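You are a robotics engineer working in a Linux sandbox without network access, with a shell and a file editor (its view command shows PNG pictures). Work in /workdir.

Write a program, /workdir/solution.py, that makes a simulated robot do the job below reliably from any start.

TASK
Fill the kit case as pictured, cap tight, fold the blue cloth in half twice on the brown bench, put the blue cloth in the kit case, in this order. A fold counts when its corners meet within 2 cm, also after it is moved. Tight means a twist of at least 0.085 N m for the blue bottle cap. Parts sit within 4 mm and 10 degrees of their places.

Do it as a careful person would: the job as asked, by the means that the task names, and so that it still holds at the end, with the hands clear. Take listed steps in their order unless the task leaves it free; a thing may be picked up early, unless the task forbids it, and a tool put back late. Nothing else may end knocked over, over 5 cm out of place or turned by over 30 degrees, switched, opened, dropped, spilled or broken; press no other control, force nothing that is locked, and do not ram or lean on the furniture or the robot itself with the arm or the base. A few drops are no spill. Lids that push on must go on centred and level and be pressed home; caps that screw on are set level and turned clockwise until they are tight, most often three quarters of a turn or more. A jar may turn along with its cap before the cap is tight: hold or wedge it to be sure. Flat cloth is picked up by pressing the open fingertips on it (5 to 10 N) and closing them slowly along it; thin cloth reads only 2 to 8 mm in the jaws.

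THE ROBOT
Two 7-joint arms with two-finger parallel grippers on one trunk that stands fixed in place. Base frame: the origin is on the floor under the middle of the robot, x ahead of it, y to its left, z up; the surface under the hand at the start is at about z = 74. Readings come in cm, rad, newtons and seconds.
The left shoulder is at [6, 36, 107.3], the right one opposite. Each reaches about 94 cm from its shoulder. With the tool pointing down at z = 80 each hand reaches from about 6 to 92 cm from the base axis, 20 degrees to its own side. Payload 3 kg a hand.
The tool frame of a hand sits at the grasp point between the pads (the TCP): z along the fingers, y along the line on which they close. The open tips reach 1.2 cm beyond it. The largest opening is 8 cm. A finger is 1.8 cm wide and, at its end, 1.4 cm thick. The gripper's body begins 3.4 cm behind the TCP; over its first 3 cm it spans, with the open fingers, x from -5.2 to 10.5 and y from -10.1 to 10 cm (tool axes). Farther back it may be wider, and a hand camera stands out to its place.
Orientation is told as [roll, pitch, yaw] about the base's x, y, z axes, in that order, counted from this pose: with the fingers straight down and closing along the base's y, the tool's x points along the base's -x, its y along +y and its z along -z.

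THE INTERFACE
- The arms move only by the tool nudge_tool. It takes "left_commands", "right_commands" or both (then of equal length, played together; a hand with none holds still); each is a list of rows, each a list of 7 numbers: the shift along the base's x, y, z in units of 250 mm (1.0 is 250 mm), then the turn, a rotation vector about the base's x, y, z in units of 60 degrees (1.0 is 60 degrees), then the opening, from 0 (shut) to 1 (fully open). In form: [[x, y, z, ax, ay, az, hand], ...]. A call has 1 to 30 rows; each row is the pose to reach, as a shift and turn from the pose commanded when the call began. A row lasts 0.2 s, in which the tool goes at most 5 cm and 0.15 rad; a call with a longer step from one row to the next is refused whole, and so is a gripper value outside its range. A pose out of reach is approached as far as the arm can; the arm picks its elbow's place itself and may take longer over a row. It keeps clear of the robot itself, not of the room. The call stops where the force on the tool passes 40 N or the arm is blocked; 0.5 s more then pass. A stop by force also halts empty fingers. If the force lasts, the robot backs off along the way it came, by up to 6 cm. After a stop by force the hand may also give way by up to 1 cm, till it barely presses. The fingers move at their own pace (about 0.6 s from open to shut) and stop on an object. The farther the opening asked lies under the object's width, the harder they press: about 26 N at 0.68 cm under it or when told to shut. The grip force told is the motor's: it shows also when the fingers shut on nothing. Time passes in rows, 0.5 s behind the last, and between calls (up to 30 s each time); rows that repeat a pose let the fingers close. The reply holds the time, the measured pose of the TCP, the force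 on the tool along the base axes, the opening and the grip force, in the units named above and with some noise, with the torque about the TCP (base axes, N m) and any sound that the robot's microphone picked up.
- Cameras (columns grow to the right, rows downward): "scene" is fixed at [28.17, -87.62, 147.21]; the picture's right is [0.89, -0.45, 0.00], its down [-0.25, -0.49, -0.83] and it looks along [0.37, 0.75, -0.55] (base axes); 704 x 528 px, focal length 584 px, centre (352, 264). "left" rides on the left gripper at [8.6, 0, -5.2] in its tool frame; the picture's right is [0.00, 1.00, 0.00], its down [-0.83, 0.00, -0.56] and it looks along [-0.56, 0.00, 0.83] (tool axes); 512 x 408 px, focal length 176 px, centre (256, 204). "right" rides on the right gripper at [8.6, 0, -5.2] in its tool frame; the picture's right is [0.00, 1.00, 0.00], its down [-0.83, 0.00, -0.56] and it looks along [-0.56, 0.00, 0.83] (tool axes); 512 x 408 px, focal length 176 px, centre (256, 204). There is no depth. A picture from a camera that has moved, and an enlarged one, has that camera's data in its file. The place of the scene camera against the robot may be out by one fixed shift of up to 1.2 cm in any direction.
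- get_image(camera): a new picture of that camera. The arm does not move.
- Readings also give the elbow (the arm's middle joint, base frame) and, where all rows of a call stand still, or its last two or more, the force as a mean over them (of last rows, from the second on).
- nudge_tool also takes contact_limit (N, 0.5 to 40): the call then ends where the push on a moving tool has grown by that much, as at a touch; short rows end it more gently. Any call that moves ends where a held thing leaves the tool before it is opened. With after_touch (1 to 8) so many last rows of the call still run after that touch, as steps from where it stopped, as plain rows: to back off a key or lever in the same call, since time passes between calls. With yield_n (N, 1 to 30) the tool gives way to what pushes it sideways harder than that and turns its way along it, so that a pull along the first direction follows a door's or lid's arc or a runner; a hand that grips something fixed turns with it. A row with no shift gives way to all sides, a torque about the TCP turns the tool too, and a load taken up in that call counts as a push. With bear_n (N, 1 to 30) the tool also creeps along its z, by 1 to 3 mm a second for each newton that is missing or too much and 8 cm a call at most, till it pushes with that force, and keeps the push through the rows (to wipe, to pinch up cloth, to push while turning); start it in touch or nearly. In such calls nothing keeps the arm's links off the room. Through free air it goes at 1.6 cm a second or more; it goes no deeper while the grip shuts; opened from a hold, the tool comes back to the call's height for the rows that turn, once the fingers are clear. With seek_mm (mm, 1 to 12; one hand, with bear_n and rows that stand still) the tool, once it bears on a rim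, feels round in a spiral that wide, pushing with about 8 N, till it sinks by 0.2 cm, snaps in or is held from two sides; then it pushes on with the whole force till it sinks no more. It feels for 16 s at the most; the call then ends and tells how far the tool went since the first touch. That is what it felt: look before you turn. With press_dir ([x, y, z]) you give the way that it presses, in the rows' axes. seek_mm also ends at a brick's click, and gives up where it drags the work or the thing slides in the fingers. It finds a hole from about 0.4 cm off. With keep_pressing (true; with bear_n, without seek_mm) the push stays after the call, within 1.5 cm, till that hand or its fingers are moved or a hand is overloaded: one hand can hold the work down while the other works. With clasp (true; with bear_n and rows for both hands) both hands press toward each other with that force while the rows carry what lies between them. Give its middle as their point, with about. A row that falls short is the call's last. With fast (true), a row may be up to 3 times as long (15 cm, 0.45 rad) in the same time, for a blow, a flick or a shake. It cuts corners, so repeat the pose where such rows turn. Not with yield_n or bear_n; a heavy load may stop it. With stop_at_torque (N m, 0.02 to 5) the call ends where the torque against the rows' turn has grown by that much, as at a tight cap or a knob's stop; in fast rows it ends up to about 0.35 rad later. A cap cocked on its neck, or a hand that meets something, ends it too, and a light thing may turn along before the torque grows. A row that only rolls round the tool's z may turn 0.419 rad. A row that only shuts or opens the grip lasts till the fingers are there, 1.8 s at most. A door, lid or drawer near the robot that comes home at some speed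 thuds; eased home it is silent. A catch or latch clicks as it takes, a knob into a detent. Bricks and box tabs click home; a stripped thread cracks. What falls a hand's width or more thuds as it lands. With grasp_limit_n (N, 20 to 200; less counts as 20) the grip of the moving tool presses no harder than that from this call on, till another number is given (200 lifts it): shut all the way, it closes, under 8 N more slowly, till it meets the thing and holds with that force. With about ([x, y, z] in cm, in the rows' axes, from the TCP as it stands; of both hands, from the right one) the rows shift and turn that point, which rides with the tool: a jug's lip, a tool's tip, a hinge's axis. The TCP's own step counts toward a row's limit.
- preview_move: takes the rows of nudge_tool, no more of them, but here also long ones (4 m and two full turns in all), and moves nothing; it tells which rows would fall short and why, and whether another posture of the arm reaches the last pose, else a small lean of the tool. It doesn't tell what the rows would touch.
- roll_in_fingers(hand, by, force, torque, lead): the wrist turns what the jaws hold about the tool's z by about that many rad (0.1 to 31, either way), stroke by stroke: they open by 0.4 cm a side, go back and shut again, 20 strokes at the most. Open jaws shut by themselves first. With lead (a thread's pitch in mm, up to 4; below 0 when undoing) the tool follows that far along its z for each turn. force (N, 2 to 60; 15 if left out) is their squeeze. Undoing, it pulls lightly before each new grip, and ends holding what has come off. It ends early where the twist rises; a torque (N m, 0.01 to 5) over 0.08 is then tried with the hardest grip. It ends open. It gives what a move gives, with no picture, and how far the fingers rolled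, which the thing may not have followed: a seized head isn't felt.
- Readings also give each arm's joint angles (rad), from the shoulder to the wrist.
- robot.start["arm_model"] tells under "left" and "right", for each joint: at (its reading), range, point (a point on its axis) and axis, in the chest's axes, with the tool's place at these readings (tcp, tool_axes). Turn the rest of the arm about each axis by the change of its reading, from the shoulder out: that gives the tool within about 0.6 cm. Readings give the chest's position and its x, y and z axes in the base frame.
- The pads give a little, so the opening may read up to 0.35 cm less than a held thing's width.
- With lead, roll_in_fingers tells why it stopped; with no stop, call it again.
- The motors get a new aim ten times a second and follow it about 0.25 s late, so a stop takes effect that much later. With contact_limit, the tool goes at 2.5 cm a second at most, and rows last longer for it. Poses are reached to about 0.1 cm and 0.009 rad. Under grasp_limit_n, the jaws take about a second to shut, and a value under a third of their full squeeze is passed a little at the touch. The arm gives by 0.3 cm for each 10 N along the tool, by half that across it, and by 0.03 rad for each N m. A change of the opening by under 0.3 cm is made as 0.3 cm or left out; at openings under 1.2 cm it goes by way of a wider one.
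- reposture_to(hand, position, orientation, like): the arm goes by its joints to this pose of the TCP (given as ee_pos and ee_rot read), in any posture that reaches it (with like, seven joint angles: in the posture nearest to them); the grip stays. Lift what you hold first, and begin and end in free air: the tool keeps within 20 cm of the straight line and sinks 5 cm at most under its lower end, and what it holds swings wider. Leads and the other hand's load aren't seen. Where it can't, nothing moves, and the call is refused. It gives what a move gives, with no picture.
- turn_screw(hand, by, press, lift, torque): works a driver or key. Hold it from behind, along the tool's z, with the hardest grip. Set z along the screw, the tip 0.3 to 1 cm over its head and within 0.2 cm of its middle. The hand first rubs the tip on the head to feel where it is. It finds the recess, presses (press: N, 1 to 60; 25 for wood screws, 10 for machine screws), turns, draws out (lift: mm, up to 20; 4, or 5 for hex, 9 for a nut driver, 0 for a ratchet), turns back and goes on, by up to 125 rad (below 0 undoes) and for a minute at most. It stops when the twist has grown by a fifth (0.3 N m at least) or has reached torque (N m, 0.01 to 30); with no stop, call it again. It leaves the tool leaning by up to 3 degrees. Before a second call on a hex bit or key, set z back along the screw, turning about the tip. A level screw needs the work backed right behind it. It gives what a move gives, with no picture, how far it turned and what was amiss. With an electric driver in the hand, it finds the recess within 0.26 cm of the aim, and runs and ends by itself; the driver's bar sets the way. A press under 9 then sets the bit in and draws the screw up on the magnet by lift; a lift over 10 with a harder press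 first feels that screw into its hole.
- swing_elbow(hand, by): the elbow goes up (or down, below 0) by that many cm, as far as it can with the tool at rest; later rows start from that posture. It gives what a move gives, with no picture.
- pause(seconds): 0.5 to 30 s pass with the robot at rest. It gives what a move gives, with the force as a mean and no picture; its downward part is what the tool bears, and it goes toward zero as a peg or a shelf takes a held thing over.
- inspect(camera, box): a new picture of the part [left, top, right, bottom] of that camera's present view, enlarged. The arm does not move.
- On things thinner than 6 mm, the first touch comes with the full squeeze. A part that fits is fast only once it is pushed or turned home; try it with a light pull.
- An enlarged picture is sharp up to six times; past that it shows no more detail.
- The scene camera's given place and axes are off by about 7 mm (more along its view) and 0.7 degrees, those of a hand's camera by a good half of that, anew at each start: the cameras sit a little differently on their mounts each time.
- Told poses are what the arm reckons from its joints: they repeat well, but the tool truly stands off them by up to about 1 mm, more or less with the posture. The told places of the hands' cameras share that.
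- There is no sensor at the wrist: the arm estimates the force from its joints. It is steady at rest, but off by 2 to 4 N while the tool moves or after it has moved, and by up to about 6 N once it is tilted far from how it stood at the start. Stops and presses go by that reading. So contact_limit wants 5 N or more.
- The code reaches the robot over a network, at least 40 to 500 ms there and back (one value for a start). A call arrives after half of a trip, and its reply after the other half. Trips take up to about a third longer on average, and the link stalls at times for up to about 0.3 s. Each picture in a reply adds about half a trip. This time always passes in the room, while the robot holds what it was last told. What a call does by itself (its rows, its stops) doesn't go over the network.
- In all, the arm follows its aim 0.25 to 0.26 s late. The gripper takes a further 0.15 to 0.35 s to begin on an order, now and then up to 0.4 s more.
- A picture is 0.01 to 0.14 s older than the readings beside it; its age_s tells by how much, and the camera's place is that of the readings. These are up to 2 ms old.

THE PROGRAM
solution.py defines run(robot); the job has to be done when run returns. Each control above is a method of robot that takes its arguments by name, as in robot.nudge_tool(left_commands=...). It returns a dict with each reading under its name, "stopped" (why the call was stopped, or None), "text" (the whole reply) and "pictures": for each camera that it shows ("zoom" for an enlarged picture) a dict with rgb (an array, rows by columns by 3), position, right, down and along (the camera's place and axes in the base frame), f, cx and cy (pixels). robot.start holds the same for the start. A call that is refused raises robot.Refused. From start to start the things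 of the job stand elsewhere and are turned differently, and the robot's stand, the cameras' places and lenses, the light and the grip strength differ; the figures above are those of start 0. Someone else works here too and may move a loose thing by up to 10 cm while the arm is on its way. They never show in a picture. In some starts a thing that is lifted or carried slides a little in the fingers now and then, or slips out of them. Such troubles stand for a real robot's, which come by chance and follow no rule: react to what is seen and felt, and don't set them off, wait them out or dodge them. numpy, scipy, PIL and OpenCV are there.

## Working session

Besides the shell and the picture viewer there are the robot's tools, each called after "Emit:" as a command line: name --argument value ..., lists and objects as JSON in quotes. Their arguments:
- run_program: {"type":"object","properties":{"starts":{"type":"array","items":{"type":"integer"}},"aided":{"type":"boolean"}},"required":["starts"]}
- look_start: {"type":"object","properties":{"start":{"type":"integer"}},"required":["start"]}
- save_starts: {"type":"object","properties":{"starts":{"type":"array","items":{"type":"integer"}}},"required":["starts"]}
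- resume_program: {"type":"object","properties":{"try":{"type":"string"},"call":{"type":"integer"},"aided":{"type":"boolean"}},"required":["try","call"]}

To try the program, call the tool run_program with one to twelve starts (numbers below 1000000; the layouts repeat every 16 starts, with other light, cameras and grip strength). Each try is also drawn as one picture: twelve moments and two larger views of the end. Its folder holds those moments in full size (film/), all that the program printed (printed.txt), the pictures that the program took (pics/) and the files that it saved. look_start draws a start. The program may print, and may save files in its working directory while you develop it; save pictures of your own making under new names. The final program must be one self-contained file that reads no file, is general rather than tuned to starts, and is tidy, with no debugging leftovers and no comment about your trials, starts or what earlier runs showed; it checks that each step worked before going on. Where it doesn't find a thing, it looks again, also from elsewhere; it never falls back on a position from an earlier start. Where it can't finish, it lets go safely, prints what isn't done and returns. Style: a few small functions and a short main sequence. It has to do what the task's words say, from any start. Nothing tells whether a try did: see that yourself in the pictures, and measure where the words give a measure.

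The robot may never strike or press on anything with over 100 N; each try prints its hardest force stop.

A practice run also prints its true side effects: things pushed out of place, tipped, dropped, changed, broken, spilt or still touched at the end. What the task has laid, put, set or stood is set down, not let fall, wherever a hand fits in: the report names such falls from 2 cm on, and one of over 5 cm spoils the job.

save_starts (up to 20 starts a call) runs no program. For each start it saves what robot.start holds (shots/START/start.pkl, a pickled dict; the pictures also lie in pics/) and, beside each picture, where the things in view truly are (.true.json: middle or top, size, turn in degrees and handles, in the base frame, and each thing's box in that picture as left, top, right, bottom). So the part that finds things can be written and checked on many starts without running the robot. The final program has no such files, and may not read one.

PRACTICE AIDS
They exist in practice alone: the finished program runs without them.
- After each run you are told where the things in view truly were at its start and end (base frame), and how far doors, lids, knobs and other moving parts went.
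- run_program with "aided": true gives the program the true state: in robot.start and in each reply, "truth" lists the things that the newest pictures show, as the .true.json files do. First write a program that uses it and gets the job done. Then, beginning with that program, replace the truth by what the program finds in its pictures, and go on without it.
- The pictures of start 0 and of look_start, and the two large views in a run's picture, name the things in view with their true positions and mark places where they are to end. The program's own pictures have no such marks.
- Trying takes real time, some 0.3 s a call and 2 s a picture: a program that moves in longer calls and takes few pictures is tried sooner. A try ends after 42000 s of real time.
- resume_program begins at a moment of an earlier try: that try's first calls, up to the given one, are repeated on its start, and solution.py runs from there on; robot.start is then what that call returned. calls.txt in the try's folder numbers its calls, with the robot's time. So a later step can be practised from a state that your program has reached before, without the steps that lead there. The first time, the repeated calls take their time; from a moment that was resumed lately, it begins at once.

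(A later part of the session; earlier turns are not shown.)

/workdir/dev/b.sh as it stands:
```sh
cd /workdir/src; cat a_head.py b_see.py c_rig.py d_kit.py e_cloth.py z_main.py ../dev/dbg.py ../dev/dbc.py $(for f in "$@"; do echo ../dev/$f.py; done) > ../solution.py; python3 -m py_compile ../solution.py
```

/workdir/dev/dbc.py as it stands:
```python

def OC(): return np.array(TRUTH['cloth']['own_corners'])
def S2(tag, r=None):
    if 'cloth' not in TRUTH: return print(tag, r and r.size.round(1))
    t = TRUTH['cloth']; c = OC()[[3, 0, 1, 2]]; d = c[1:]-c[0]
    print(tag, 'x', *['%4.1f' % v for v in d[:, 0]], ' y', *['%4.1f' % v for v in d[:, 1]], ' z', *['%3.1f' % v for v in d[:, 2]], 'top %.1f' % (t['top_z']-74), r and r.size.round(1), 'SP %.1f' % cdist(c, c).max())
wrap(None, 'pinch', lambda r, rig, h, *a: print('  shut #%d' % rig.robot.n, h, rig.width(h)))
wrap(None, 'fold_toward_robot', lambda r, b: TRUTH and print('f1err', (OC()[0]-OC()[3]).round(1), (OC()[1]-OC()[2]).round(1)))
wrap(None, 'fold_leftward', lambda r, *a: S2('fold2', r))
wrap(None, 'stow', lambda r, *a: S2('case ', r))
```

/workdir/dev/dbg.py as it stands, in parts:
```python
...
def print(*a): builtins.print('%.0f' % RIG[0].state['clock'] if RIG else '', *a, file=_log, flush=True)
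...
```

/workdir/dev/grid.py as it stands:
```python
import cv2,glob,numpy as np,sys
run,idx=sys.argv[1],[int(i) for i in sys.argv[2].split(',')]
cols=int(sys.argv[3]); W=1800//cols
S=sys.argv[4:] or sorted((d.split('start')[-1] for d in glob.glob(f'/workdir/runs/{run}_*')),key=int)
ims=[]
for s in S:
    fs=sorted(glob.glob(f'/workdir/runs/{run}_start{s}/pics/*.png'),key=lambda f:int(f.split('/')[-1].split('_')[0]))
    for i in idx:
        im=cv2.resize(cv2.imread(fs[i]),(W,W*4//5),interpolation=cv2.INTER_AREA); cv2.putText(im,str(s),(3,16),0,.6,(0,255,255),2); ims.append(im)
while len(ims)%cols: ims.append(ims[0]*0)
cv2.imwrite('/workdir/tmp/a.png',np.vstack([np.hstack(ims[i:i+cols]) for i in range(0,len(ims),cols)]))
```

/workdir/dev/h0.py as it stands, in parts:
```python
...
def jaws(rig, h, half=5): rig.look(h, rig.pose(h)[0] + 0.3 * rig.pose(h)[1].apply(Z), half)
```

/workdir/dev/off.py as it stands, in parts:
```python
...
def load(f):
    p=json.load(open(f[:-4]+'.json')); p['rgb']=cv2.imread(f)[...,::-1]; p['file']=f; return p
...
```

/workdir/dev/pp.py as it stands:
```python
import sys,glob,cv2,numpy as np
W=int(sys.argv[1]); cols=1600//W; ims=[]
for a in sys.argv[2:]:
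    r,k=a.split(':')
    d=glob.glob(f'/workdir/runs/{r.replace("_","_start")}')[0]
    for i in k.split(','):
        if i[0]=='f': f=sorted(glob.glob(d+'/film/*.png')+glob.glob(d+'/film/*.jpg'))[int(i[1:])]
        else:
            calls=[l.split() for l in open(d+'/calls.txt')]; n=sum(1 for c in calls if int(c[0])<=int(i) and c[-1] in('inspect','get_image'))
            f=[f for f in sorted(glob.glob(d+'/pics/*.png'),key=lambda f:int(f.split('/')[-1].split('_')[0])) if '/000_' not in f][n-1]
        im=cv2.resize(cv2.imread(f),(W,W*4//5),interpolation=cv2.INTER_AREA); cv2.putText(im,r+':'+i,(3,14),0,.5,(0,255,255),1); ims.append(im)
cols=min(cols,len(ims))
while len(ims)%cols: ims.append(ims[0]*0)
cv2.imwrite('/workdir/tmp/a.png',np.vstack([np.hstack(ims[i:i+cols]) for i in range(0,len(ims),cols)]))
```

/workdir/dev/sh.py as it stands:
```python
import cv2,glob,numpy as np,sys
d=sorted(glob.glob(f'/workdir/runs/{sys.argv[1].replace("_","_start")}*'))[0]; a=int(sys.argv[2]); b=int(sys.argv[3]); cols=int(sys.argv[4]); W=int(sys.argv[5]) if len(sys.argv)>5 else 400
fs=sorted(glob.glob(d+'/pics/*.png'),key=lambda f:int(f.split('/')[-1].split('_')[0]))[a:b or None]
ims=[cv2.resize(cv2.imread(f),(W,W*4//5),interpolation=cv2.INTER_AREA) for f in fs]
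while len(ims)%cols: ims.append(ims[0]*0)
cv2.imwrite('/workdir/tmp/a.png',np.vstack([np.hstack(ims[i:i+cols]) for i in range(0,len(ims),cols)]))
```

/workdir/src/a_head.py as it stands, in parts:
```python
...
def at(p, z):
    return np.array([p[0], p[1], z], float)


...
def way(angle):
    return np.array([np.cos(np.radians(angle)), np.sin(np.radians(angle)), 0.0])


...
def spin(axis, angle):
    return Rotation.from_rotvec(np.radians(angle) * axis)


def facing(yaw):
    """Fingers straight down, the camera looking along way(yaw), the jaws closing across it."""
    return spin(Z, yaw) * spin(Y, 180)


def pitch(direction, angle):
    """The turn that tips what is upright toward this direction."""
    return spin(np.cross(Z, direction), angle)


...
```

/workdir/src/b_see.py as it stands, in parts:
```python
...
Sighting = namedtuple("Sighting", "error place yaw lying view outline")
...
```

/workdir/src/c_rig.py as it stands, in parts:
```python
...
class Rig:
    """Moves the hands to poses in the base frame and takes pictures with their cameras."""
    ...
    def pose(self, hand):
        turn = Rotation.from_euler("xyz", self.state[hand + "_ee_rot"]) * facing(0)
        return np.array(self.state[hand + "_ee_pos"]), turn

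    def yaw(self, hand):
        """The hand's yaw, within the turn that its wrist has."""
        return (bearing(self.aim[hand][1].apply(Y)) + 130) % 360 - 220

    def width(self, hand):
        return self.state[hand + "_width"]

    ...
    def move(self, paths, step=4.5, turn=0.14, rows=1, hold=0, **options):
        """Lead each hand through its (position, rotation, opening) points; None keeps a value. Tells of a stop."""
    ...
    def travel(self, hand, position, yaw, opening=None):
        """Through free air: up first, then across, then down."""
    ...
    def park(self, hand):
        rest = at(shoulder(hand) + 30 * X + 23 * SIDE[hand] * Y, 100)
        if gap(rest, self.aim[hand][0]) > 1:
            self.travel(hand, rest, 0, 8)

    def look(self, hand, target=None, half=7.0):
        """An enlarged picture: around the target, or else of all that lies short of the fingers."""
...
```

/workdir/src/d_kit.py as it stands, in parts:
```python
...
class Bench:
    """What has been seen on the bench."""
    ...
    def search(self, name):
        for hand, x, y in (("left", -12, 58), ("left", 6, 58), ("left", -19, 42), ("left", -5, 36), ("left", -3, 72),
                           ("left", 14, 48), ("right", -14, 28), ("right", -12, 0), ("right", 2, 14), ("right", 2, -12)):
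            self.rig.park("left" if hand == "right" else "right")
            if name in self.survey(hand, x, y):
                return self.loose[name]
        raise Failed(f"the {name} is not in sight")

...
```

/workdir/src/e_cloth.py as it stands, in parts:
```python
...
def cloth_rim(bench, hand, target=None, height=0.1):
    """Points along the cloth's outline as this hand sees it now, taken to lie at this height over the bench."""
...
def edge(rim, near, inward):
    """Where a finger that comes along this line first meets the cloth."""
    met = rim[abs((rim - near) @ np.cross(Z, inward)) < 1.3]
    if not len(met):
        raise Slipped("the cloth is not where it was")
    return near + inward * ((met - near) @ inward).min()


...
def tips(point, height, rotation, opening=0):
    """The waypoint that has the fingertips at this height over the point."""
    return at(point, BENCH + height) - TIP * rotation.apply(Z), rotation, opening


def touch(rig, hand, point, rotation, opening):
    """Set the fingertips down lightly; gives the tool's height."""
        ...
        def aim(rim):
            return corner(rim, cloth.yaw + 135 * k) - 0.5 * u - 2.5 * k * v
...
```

View /workdir/tmp/a.png

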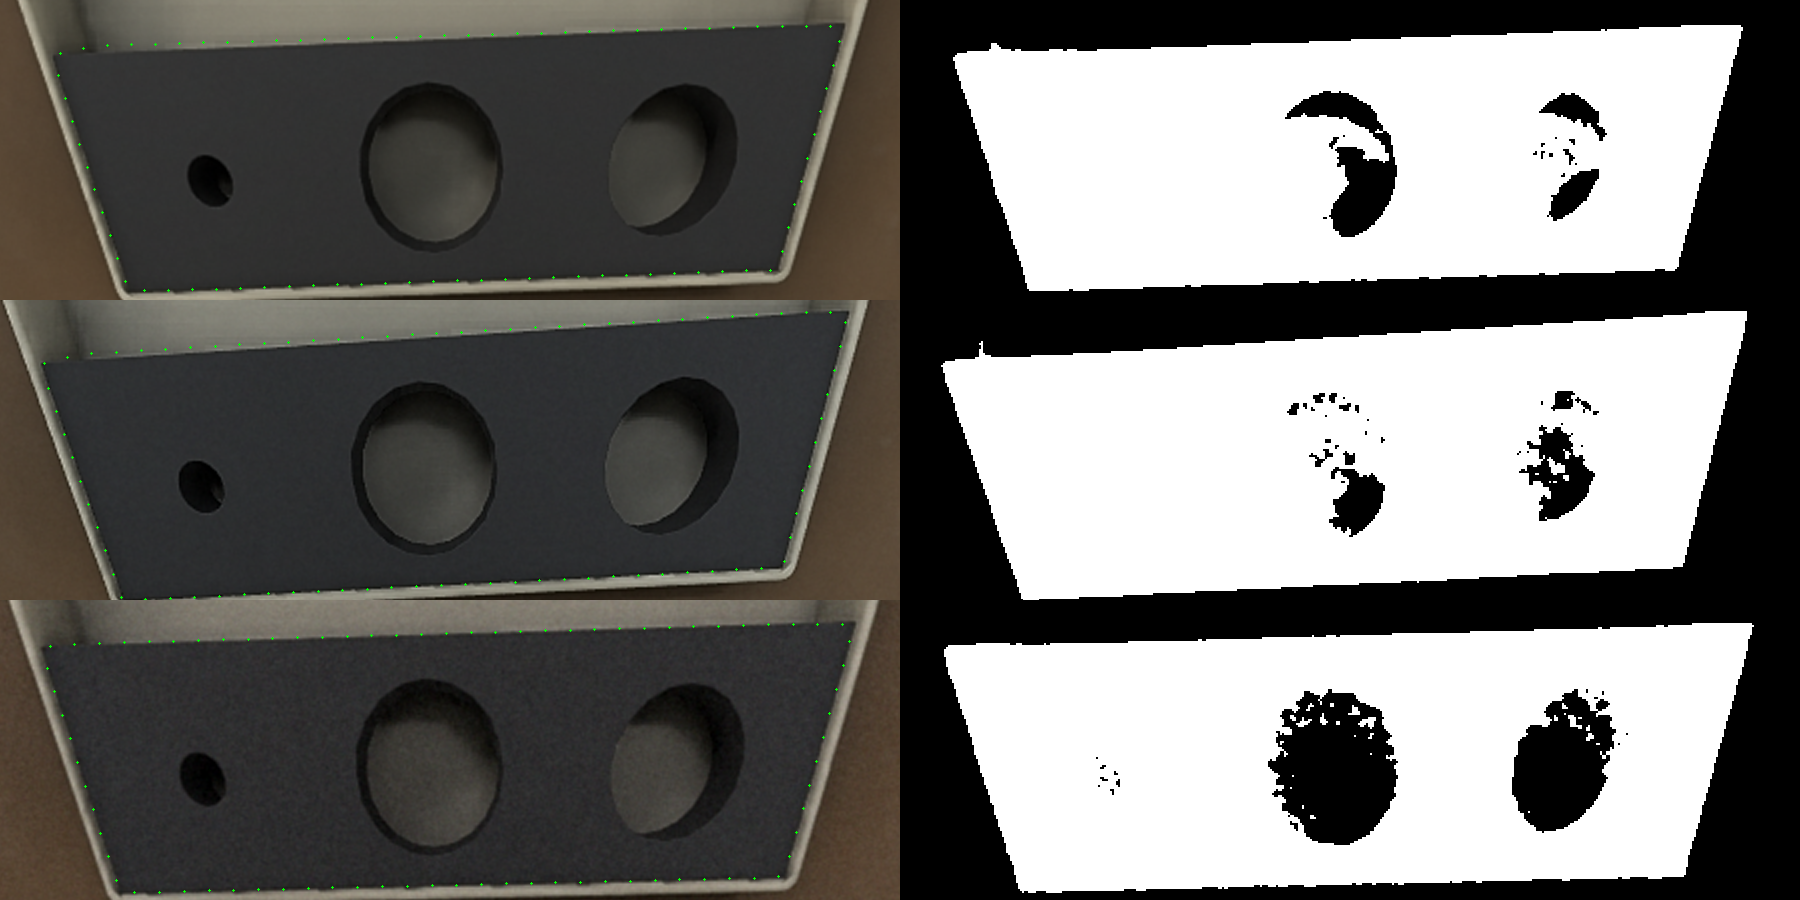

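```bash
cd /workdir && for f in $(grep -l 'seat \[' runs/*/log.txt); do n=$(grep -c inhand $f); a=$(grep -E 'inhand|left the tool|not in the fingers|LYING' $f | python3 -c "
import sys,re
o=[]
for l in sys.stdin:
    m=re.search(r'inhand \[(.*)\] tilt (\d+)',l)
    if m:
        v=[float(x) for x in m[1].split()]
        if abs(v[0])>.17 or abs(v[2])>.17 or int(m[2])>2: o.append('%s:%s t%s'%(l.split()[0],v[::2],m[2]))
    elif 'not in the f' in l: o.append(l.split()[0]+':lost '+l.split()[-6])
    elif 'LYING' in l: o.append('L')
print(*o)"); echo "$(dirname $f | cut -c6-) n=$n $a"; done | grep -v 'n=0 $' | cut -c1-260
```

```text
035_start209 n=5 L L
035_start211 n=5 443:[-0.18, 0.01] t0
035_start214 n=5 
035_start215 n=4 260:[-0.2, -0.12] t0 326:lost pot 340:lost pot 354:lost pot 368:lost pot 382:lost pot 396:lost pot
035_start216 n=5 
035_start218 n=5 358:[0.01, 0.22] t0
051_start11 n=5 
051_start13 n=5 
051_start19 n=9 
051_start3 n=9 96:[-1.69, 0.92] t36 L L 260:[-2.3, 0.33] t57 L L 378:lost bottle
051_start6 n=7 
051_start7 n=5 
051_start8 n=5 
051_start9 n=2 318:lost pot
```

```bash
cd /workdir && for d in runs/02[5-9]* runs/03[0-4]*; do f=$d/log.txt; [ -f $f ] || f=$d/printed.txt; n=$(grep -ciE 'inhand|in hand' $f); a=$(grep -E 'inhand|left the tool|not in the fingers|LYING|slipped' $f | python3 -c "
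import sys,re
o=[]
for l in sys.stdin:
    m=re.search(r'inhand.*?\[(.*?)\] tilt (\d+)',l)
    if m:
        v=[float(x) for x in m[1].replace(',',' ').split()]
        if abs(v[0])>.22 or abs(v[2])>.22 or int(m[2])>2: o.append('%s:%s t%s'%(l.split()[0],v[::2],m[2]))
    elif 'not in the f' in l or 'slipped' in l: o.append(l.strip()[:50])
    elif 'LYING' in l: o.append('L')
print(*o)"); [ $n -gt 0 ] && echo "$(basename $d) n=$n $a"; done | cut -c1-220; python3 dev/pp.py 400 051_3:$(grep inspect runs/051_start3/calls.txt | awk '$2>70 && $2<440 {print $1}' | tr '\n' ',' | sed 's/,$//' | cut -d, -f1-5,11-18,19-21)
```

```text
034_start209 n=11 272:[-8.58, 0.86] t0 313:[-8.38, 0.82] t0 508:[-0.17, 0.24] t2 548:[-0.26, 0.63] t1
034_start211 n=4 100:[-0.24, 0.02] t0
034_start213 n=9 410:[-0.34, -0.01] t1
034_start214 n=3 
034_start215 n=1 73:[1.52, 2.68] t90
034_start216 n=2 109:[-0.24, -0.0] t1 145:[-18.95, 8.56] t0
034_start220 n=8 368:[-0.27, 0.07] t0
```

View /workdir/tmp/a.png

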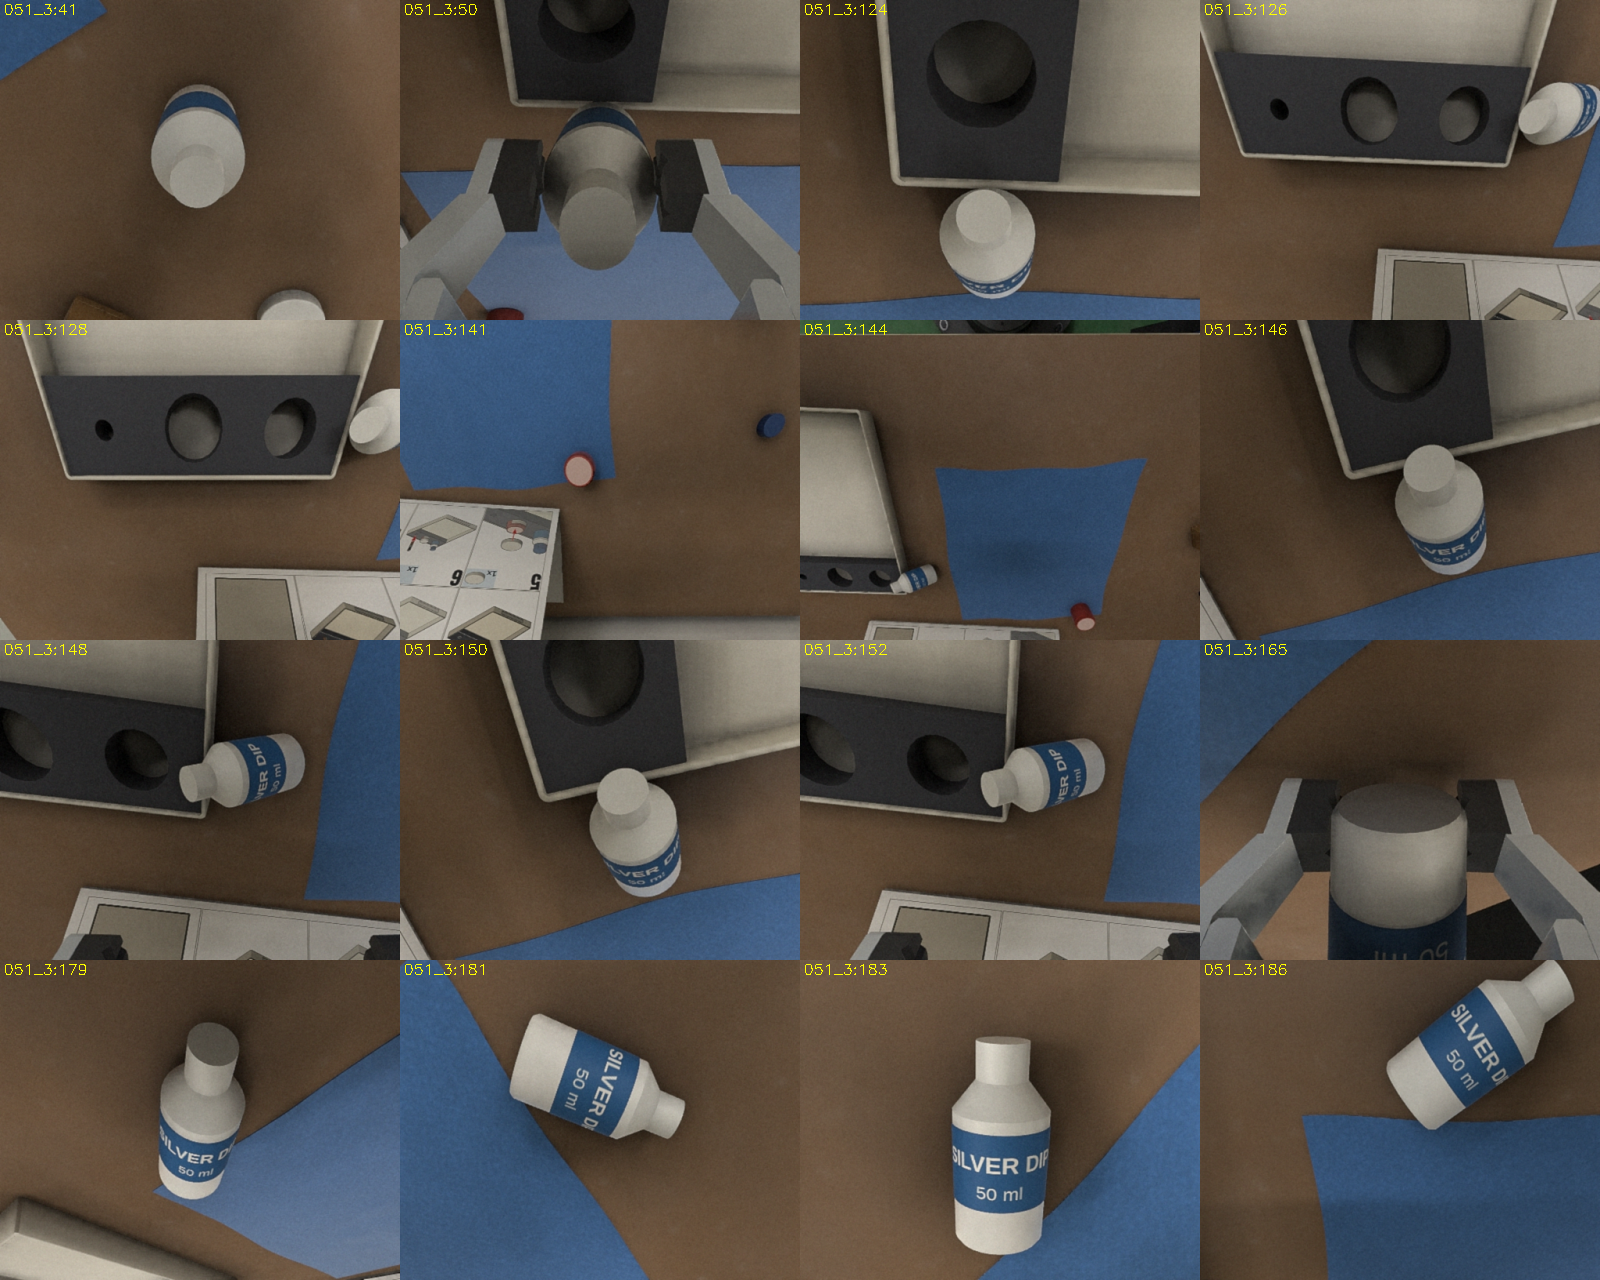

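```bash
cd /workdir && python3 - <<'E'
import pickle,glob
s=pickle.load(open(glob.glob('shots/*/start.pkl')[0],'rb'))
for h in('left','right'):
    m=s['arm_model'][h]; js=m['joints'] if 'joints' in m else m
    print([j['range'] for j in js] if isinstance(js,list) else {k:(v['range'] if isinstance(v,dict) and 'range' in v else '') for k,v in js.items()})
E
cat > dev/h1.py <<'E'

def run(robot):
    rig = Rig(robot); h = 'left'; rig.aim[h] = (*rig.aim[h][:2], 0); c = OC()
    pin, R = rig.pose(h); yaw = rig.yaw(h); v, u = way(yaw + 90), way(yaw); R = facing(yaw)
    hinge = at(pin, 74) + 10.6 * v
    def go(*pts):
        pts = [(*p, 0, 0, 0, 0)[:6] for p in pts]
        rig.move({h: [tips(hinge + y * v + x * u, z, spin(Z, yw) * pitch(v, lean) * pitch(u, roll) * R) for y, z, lean, x, roll, yw in pts]}, step=1.5)
    def see(tag): rig.look(h, rig.aim[h][0] - 3 * Z, 13); S2('%-8s' % tag)
    up = [(-8.7, 5.5), (-6.5, 8.2), (-3.5, 9.9), (0, 10.5)]
    V = {
     'base': [(3.8, 9.9, 10), (6.8, 8.2, 25), (9, 5.5, 25), (10.1, 3, 20), (10.4, 1.2, 10)],
     'high': [(4, 11.5, 10), (8, 10.5, 25), (11, 7.5, 25), (11.5, 4, 20), (10.4, 1.2, 10)],
     'lean50': [(3.8, 10.5, 30), (7.5, 9, 50), (10.3, 6.5, 50), (11, 3.5, 35), (10.4, 1.2, 15)],
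     'xoff': [(3.8, 9.9, 10, -2), (6.8, 8.2, 25, -3), (9, 5.5, 25, -3), (10.1, 3, 20, -1.5), (10.4, 1.2, 10)],
     'roll': [(3.8, 9.9, 10, 0, 25), (6.8, 8.2, 25, 0, 30), (9, 5.5, 25, 0, 30), (10.1, 3, 20, 0, 25), (10.4, 1.2, 10, 0, 5)],
     'yaw-': [(3.8, 9.9, 10, 0, 0, -25), (6.8, 8.2, 25, 0, 0, -25), (9, 5.5, 25, 0, 0, -25), (10.1, 3, 20, 0, 0, -20), (10.4, 1.2, 10)],
     'yaw+': [(3.8, 9.9, 10, 0, 0, 20), (6.8, 8.2, 25, 0, 0, 20), (9, 5.5, 25, 0, 0, 20), (10.1, 3, 20, 0, 0, 15), (10.4, 1.2, 10)],
    }
    for name, pts in V.items():
        go(*up, *pts[:3]); see(name); go(*pts[3:]); see('   end')
        go((9, 5.5), (5, 9.5), *up[::-1], (-10, 2.5))
E
sh dev/b.sh h0 h1
```

```text
{'at': '', 'range': '', 'point': '', 'axis': '', 'slides': '', 'tcp': '', 'tool_axes': ''}
{'at': '', 'range': '', 'point': '', 'axis': '', 'slides': '', 'tcp': '', 'tool_axes': ''}
```

Emit:
resume_program --try "048_start126" --call 67 --aided true

```text
start 126: the program ran to its end; ended at 252 s after 37 calls; force stops 0; side effects: silver cloth is still touched; picture: runs/052_start126/film.png
truly, at the start (base frame, cm): silver dip bottle middle [62.7, 29.0, 77.6], turned -15.0 degrees; red polish pot middle [58.5, 36.8, 76.1], turned 177.0 degrees; round brush middle [51.0, 27.1, 79.2], turned 98.0 degrees; blue bottle cap middle [31.4, 29.9, 74.8], turned -59.0 degrees; white pot lid middle [40.1, 24.7, 74.5], turned -43.0 degrees; blue cloth middle [43.3, 0.8, 74.0], its own corners [[28.4, 17.2, 74.1], [27.0, -13.0, 74.1], [57.3, -15.0, 74.1], [58.7, 15.3, 74.1]], 100% lying open; brown bench top [54.0, -2.0, 74.0], turned -90.0 degrees; kit case top [36.0, -32.0, 74.4], turned -90.0 degrees; brush block middle [51.0, 27.1, 75.2], turned -82.0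 degrees; care kit leaflet middle [70.1, -4.0, 87.3], turned -90.0 degrees; kit case middle [39.0, -32.0, 75.5], turned -90.0 degrees
truly, at the end (base frame, cm): silver dip bottle middle [62.7, 29.0, 77.6], turned -15.0 degrees; blue bottle cap middle [31.4, 29.9, 74.8], turned -59.0 degrees; white pot lid middle [40.1, 24.7, 74.5], turned -43.0 degrees; blue cloth middle [36.8, -1.3, 74.5], its own corners [[29.4, 13.6, 74.1], [36.1, -8.1, 74.2], [33.1, -14.9, 74.2], [30.4, 13.4, 74.1]], 46% lying open; brown bench top [54.0, -2.0, 74.0], turned -90.0 degrees; kit case top [36.0, -32.0, 74.4], turned -90.0 degrees; kit case middle [39.0, -32.0, 75.5], turned -90.0 degrees; care kit leaflet middle [70.1, -4.0, 87.3], turned -90.0 degrees
```

```bash
cd /workdir && cat runs/052_*/log.txt | cut -c1-150; python3 dev/sh.py 052_126 -14 0 6
```

```text
158 base     x -0.8  5.4  1.1  y  0.2 -2.7 -9.0  z 0.0 1.6 6.2 top 8.4 None SP 11.3
160    end   x -1.0  5.6  0.5  y  0.3 -3.1 -6.8  z 0.0 0.1 1.6 top 4.6 None SP 7.4
172 high     x -1.0  5.9  0.7  y  0.2 -0.9 -6.3  z 0.0 3.8 6.8 top 10.0 None SP 9.6
174    end   x -1.1  5.6  0.3  y  0.2 -0.3 -4.7  z 0.0 0.2 1.0 top 4.1 None SP 6.9
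186 lean50   x -0.9  6.3  0.7  y  0.2 -2.8 -6.9  z 0.0 2.1 6.4 top 8.4 None SP 9.7
189    end   x -1.0  5.9  0.5  y  0.2 -2.4 -6.0  z 0.0 0.1 1.1 top 4.5 None SP 7.4
201 xoff     x -1.0  2.9 -1.6  y  0.2 -3.5 -9.2  z 0.0 1.4 5.2 top 8.0 None SP 10.8
203    end   x -1.0  4.1  0.7  y  0.2 -2.6 -6.7  z 0.0 0.1 1.9 top 4.1 None SP 7.4
215 roll     x -1.0  5.5  2.3  y  0.2 -3.0 -9.1  z 0.0 2.4 7.2 top 7.3 None SP 12.2
217    end   x -1.0  5.4  0.8  y  0.2 -2.5 -6.8  z 0.0 0.1 1.3 top 4.0 None SP 7.3
229 yaw-     x -1.0  6.9  1.0  y  0.2 -3.5 -7.5  z 0.0 1.5 5.3 top 7.4 None SP 9.6
232    end   x -1.0  6.2  0.7  y  0.2 -3.1 -6.5  z 0.0 0.0 1.3 top 4.6 None SP 7.9
243 yaw+     x -1.0  5.8  2.2  y  0.2 -4.1 -10.1  z 0.0 1.7 3.9 top 8.6 None SP 11.5
246    end   x -1.0  5.4  2.7  y  0.2 -3.6 -8.3  z 0.0 0.0 1.1 top 4.0 None SP 9.3
```

View /workdir/tmp/a.png

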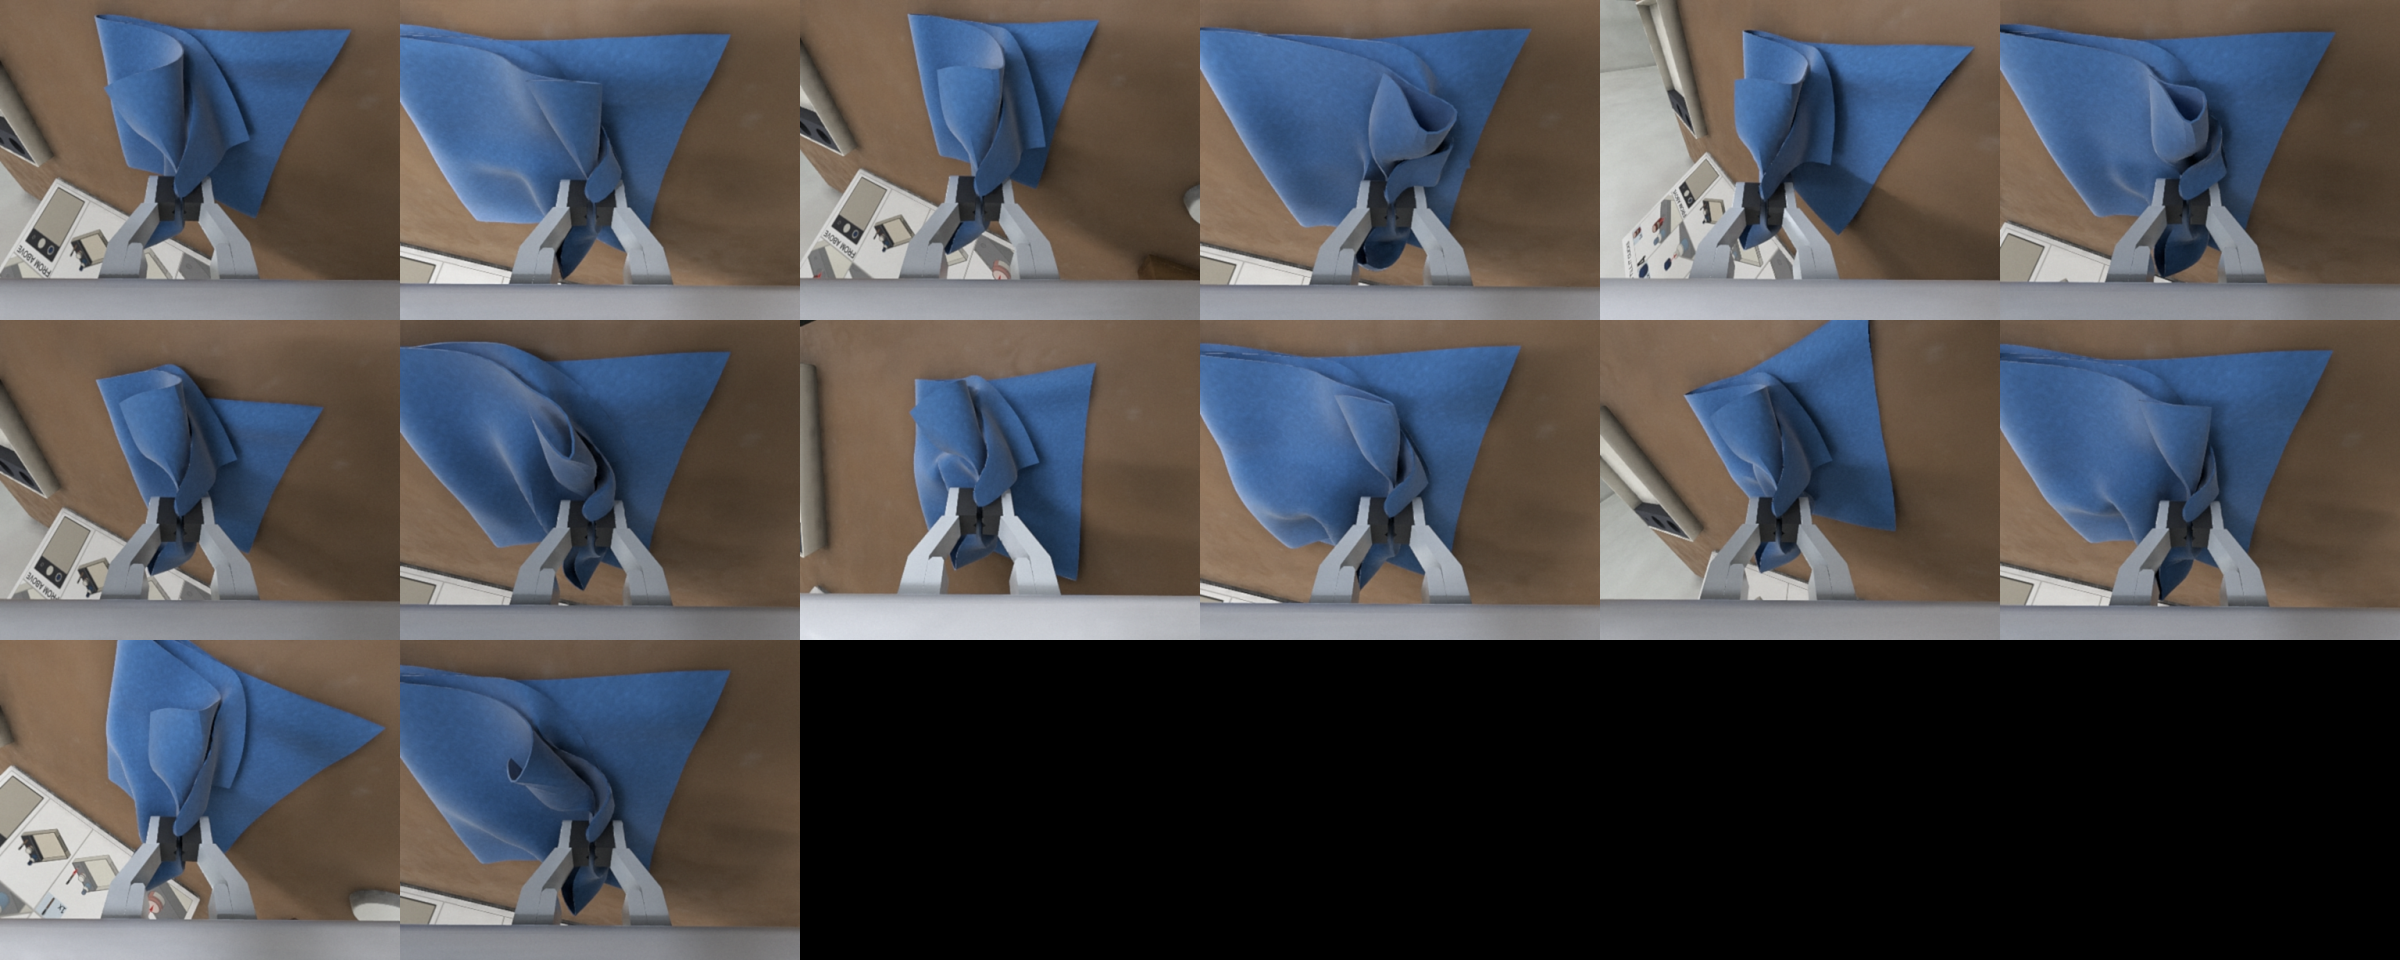

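```bash
cd /workdir && python3 - <<'E'
import pickle,glob
s=pickle.load(open(glob.glob('shots/*/start.pkl')[0],'rb'))
for h in('left','right'):
    m=s['arm_model'][h]; print(m['range'])
print(m['point'],m['axis'],m['tcp'])
E
sed -n 57,68p runs/048_start126/calls.txt | tr '\n' ';'
cat > dev/h1.py <<'E'

def run(robot):
    rig = Rig(robot); h = 'left'; c = OC(); yaw = rig.yaw(h); v, u = way(yaw + 90), way(yaw); R0 = facing(yaw)
    bench = Bench(rig); bench.foam = Sighting(0, np.array([49.4, -32, 74]), 0, 0, 0, 0)
    near = at(c[2], 74) + 7.1 * u
    for span, tilt in ((5, 1.5), (6.5, 1.5), (4, 1.5)):
        R = pitch(v, -tilt) * R0
        rig.travel(h, at(near, 86), yaw, span); near = edge(cloth_rim(bench, h, near, 0.3), near, v); print(span, (OC()[1] - OC()[2]))
        pin = near + (span - .4) * v; z = touch(rig, h, pin - span / 2 * v, R, span) - .1; jaws(rig, h, 6); o = span
        for w1 in (.7 * span, .4 * span, 0):
            rig.move({h: [(at(pin - w / 2 * v, z), R, w) for w in np.linspace(o, w1, 4)]}, hold=1); o = w1; jaws(rig, h, 6)
        rig.move({h: [tips(pin + y * v, z, R0) for y, z in ((0, .5), (1.9, 5.5), (4.1, 8.2), (7.1, 9.9), (10.6, 10.5))]}, step=1.5)
        rig.look(h, rig.aim[h][0] - 3 * Z, 13); S2('w %.2f' % rig.width(h))
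        rig.move({h: [tips(pin + y * v, z, pitch(v, l) * R0) for y, z, l in ((4, 8.5, 0), (0, 5, 20), (-.3, 2.5, 25))]}, step=1.5)
        rig.go(h, *tips(pin - 3.3 * v, 2.5, pitch(v, 25) * R0, 6), rows=2, hold=2)
E
sh dev/b.sh h0 h1
```

```text
[[-2.86234, 2.86234], [-1.72788, 1.72788], [-2.86234, 2.86234], [0.10472, 3.03687], [-2.86234, 2.86234], [-0.57596, 3.12414], [-3.64774, 2.07694]]
[[-2.86234, 2.86234], [-1.72788, 1.72788], [-2.86234, 2.86234], [0.10472, 3.03687], [-2.86234, 2.86234], [-0.57596, 3.12414], [-3.64774, 2.07694]]
[[6.0, -36.0, 0.0], [6.0, -36.0, 0.0], [0.75, -39.84, 30.92], [6.75, -34.43, 32.61], [34.17, -10.33, 18.13], [34.17, -10.33, 18.13], [40.81, -4.56, 7.42]] [[0.0, 0.0, 1.0], [-0.59, 0.8074, 0.0], [-0.1662, -0.1214, 0.9786], [-0.6661, 0.7455, -0.0206], [0.6275, 0.5453, -0.5558], [-0.656, 0.7548, -0.0001], [-0.0003, -0.0004, -1.0]] [40.8, -4.57, -2.58]
57 128.9 s nudge_tool;58 129.3 s inspect;59 129.9 s inspect;60 134.4 s nudge_tool;61 138.6 s nudge_tool;62 139.1 s inspect;63 140.8 s nudge_tool;64 143.5 s nudge_tool;65 146.1 s nudge_tool;66 150.1 s nudge_tool;67 151.2 s nudge_tool;68 154.7 s nudge_tool;
```

Emit:
resume_program --try "048_start126" --call 62 --aided true

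```text
start 126: the program ran to its end; ended at 225 s after 50 calls; force stops 0; side effects: none; picture: runs/053_start126/film.png
truly, at the start (base frame, cm): silver dip bottle middle [62.7, 29.0, 77.6], turned -15.0 degrees; red polish pot middle [58.5, 36.8, 76.1], turned 177.0 degrees; round brush middle [51.0, 27.1, 79.2], turned 98.0 degrees; blue bottle cap middle [31.4, 29.9, 74.8], turned -59.0 degrees; white pot lid middle [40.1, 24.7, 74.5], turned -43.0 degrees; blue cloth middle [43.3, 0.8, 74.0], its own corners [[28.4, 17.2, 74.1], [27.0, -13.0, 74.1], [57.3, -15.0, 74.1], [58.7, 15.3, 74.1]], 100% lying open; brown bench top [54.0, -2.0, 74.0], turned -90.0 degrees; kit case top [36.0, -32.0, 74.4], turned -90.0 degrees; brush block middle [51.0, 27.1, 75.2], turned -82.0 degrees; care kit leaflet middle [70.1, -4.0, 87.3], turned -90.0 degrees; kit case middle [39.0, -32.0, 75.5], turned -90.0 degrees
truly, at the end (base frame, cm): silver dip bottle middle [62.7, 29.0, 77.6], turned -15.0 degrees; blue bottle cap middle [31.4, 29.9, 74.8], turned -59.0 degrees; white pot lid middle [40.1, 24.7, 74.5], turned -43.0 degrees; blue cloth middle [36.7, -4.2, 74.3], its own corners [[29.5, 10.8, 74.1], [30.6, -19.0, 74.1], [32.1, -19.0, 74.1], [30.3, 10.9, 74.1]], 48% lying open; brown bench top [54.0, -2.0, 74.0], turned -90.0 degrees; kit case top [36.0, -32.0, 74.4], turned -90.0 degrees; kit case middle [39.0, -32.0, 75.5], turned -90.0 degrees; care kit leaflet middle [70.1, -4.0, 87.3], turned -90.0 degrees; brush block middle [51.0, 27.1, 75.2], turned -82.0 degrees
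```

```bash
cd /workdir && cat runs/053_*/log.txt | cut -c1-150; python3 dev/grid.py 053 $(seq -s, -18 -1) 6
```

```text
143 5 [-0.9  0.6  0.1]
163 w 0.43 x -0.8  2.0  2.7  y  0.1 -19.3 -19.0  z 0.0 8.6 9.0 top 13.1 None SP 21.4
171 6.5 [-1.1  0.3  0.1]
191 w 0.31 x -0.9  1.3  2.5  y  0.0 -17.3 -17.5  z 0.0 9.7 10.0 top 13.4 None SP 20.4
200 4 [-1.   0.3  0. ]
219 w 0.34 x -0.9  2.2  3.3  y  0.0 -17.5 -17.2  z 0.0 9.5 10.0 top 13.3 None SP 20.3
```

View /workdir/tmp/a.png

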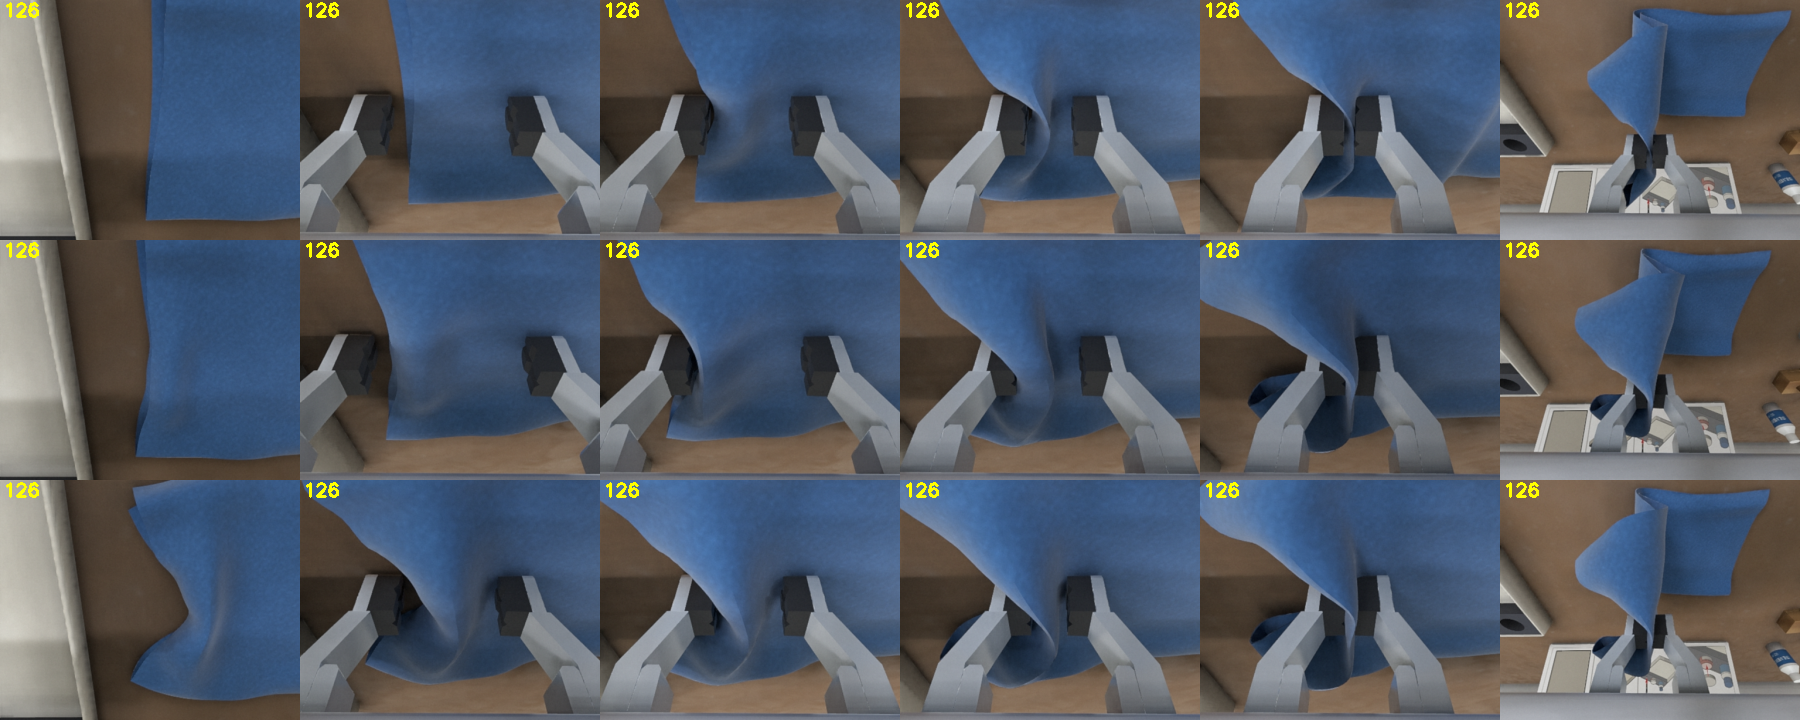

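```bash
cd /workdir && cat > dev/h1.py <<'E'

def J(rig, h): return np.degrees(rig.state[h + '_joint angles']).round()
def run(robot):
    rig = Rig(robot); rig.park('left')
    rig.travel('right', at((55, -25), 92), 0)
    for yaw in (-60, -120, -150, -60, 0, 90, 150, 180, 210, 90, 0):
        r = rig.go('right', at((55, -25), 92), facing(yaw)); print(yaw, J(rig, 'right'), r)
    for far, near in (('right', 'left'), ('left', 'right')):
      for x0 in (32, 52):
        rig.park('left'); rig.park('right')
        rig.go(far, at((x0 + 22, -12), 92), facing(90)); rig.go(far, at((x0 + 11.5, -12), 92), pitch(X, 10) * facing(180))
        print('far', far, x0, J(rig, far))
        rig.travel(near, at((x0 - 5, 20 if near == 'left' else -40), 92), 0)
        for dx in (-10, -6, -3, 0):
            r = rig.go(near, at((x0 + dx, -12), 92), pitch(X, -17) * facing(0), step=2); print('  near', dx, rig.pose(near)[0], J(rig, near), r)
            if r: break
        else:
            for y in (0, 12):
                r = rig.move({far: [(at((x0 + 11.5, y), 92), None, None)], near: [(at((x0, y), 92), None, None)]}, step=2); print('  y', y, r, J(rig, far))
        rig.park(near); rig.go(far, None, facing(90)); rig.go(far, None, facing(0))
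E
sh dev/b.sh h1
```

```text
(no output)
```

Emit:
run_program --starts '[1]' --aided true

```text
start 1: the program ran to its end; ended at 159 s after 51 calls; force stops 0; side effects: none; picture: runs/054_start1/film.png
truly, at the start (base frame, cm): silver dip bottle middle [55.4, 30.1, 77.6], turned 78.0 degrees; red polish pot middle [65.5, 22.0, 76.1], turned 85.0 degrees; round brush middle [71.9, 18.4, 79.2], turned 70.0 degrees; blue bottle cap middle [52.2, 22.5, 74.8], turned 43.0 degrees; white pot lid middle [76.3, 31.2, 74.5], turned -166.0 degrees; blue cloth middle [60.6, -1.2, 74.0], its own corners [[44.3, 13.9, 74.1], [45.5, -16.3, 74.1], [75.9, -15.7, 74.1], [74.7, 14.5, 74.1]], 100% lying open; brown bench top [79.0, -2.0, 74.0], turned -90.0 degrees; kit case top [61.0, -32.0, 74.4], turned -90.0 degrees; kit case middle [64.0, -32.0, 75.5], turned -90.0 degrees; brush block middle [71.9, 18.4, 75.2], turned -110.0 degrees
truly, at the end (base frame, cm): silver dip bottle middle [55.4, 30.1, 77.6], turned 78.0 degrees; red polish pot middle [65.5, 22.0, 76.1], turned 85.0 degrees; round brush middle [71.9, 18.4, 79.2], turned 70.0 degrees; blue bottle cap middle [52.2, 22.5, 74.8], turned 43.0 degrees; white pot lid middle [76.3, 31.2, 74.5], turned -166.0 degrees; blue cloth middle [60.6, -1.2, 74.0], its own corners [[44.3, 13.9, 74.1], [45.5, -16.3, 74.1], [75.9, -15.7, 74.1], [74.7, 14.5, 74.1]], 100% lying open; brown bench top [79.0, -2.0, 74.0], turned -90.0 degrees; kit case top [61.0, -32.0, 74.4], turned -90.0 degrees; kit case middle [64.0, -32.0, 75.5], turned -90.0 degrees; care kit leaflet middle [99.2, -2.7, 87.3], turned -89.0 degrees; brush block middle [71.9, 18.4, 75.2], turned -110.0 degrees
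```

```bash
cd /workdir && cat runs/054_*/log.txt | sed 's/approached as far as the arm can//' | cut -c1-190
```

```text
8 -60 [ 11.   6.   1. 136.  -1.  38.  73.] 
11 -120 [ 79.  15. -66. 136.  21.  40. 118.] 
12 -150 [ 95.  61. -89. 131.  68.  71. 119.] 
16 -60 [ 95.  48. -85. 132.  58.  60.  34.] 
18 0 [ 93.  36. -81. 133.  48.  52. -21.] 
21 90 [ 84.  19. -71. 135.  27.  42. -97.] 
24 150 [  74.   12.  -61.  136.   16.   39. -149.] 
25 180 [  68.   10.  -54.  136.   12.   39. -176.] 
27 210 [  65.    9.  -51.  136.   11.   38. -205.] 
31 90 [ 85.  18. -71. 135.  27.  42. -96.] 
34 0 [ 93.  36. -81. 133.  48.  52. -20.] 
46 far right 32 [  86.    1.  -54.  141.    8.   47. -155.]
50   #18 left hand out of reach, : row 15 (row 15: the arm would meet the robot's body; short by 1.6 cm and 0.017 rad)
54   near -10 [22.88 -6.72 92.04] [-15. -73.  89. 142.  71.  64.  26.] out of reach
78 far right 52 [ 144.  -65. -102.   98.  -58.   82. -125.]
86   near -10 [ 42.12 -11.99  91.99] [-56. -48. 109. 120.  48.  41.  27.] 
88   near -6 [ 45.98 -11.99  91.99] [-64. -49. 111. 116.  48.  42.  24.] 
89   near -3 [ 49.01 -11.99  91.97] [-69. -50. 113. 111.  48.  43.  23.] 
90   near 0 [ 52.06 -11.94  91.99] [-74. -52. 115. 107.  48.  45.  21.] 
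92   y 0  [ 163.  -68. -105.   83.  -57.   84. -121.]
92   #31 right hand out of reach, : row 1 (row 1: joint 1 at its end (1 is at the shoulder); short by 0.5 cm and 0.0 rad)
93   y 12 out of reach [ 164.  -81.  -92.   79.  -72.   94. -117.]
115   #37 left hand out of reach, : row 3 (row 3: joint 7 at its end (1 is at the shoulder); short by 0.4 cm and 0.052 rad)
117 far left 32 [-78. -86.  87.  92.  85.  96. 119.]
117   #38 right hand out of reach, : row 7 (row 7: the arm would meet the robot's body; short by 1.8 cm and 0.0 rad)
120   #39 right hand out of reach, : row 1 (row 1: the arm would meet the robot's body; short by 1.8 cm and 0.017 rad)
121   near -10 [ 29.14 -43.73  95.65] [ 33. -86. -63. 174. -62.  89.  28.] out of reach
134   #44 left hand out of reach, : row 18 (row 18: the arm is stretched; short by 3.4 cm and 0.07 rad)
139   #45 left hand out of reach, : row 2 (row 2: joint 7 at its end (1 is at the shoulder); short by 0.3 cm and 0.07 rad)
141 far left 52 [-123.  -86.   88.   37.   89.   96.  118.]
148   near -10 [ 41.99 -12.01  91.97] [116. -57. -83. 151. -86.  64.  92.] 
148   #48 right hand out of reach, : row 2 (row 2: the arm would meet the other arm; short by 1.3 cm and 0.0 rad)
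150   near -6 [ 44.76 -12.04  91.97] [117. -57. -86. 147. -86.  63.  89.] out of reach
```

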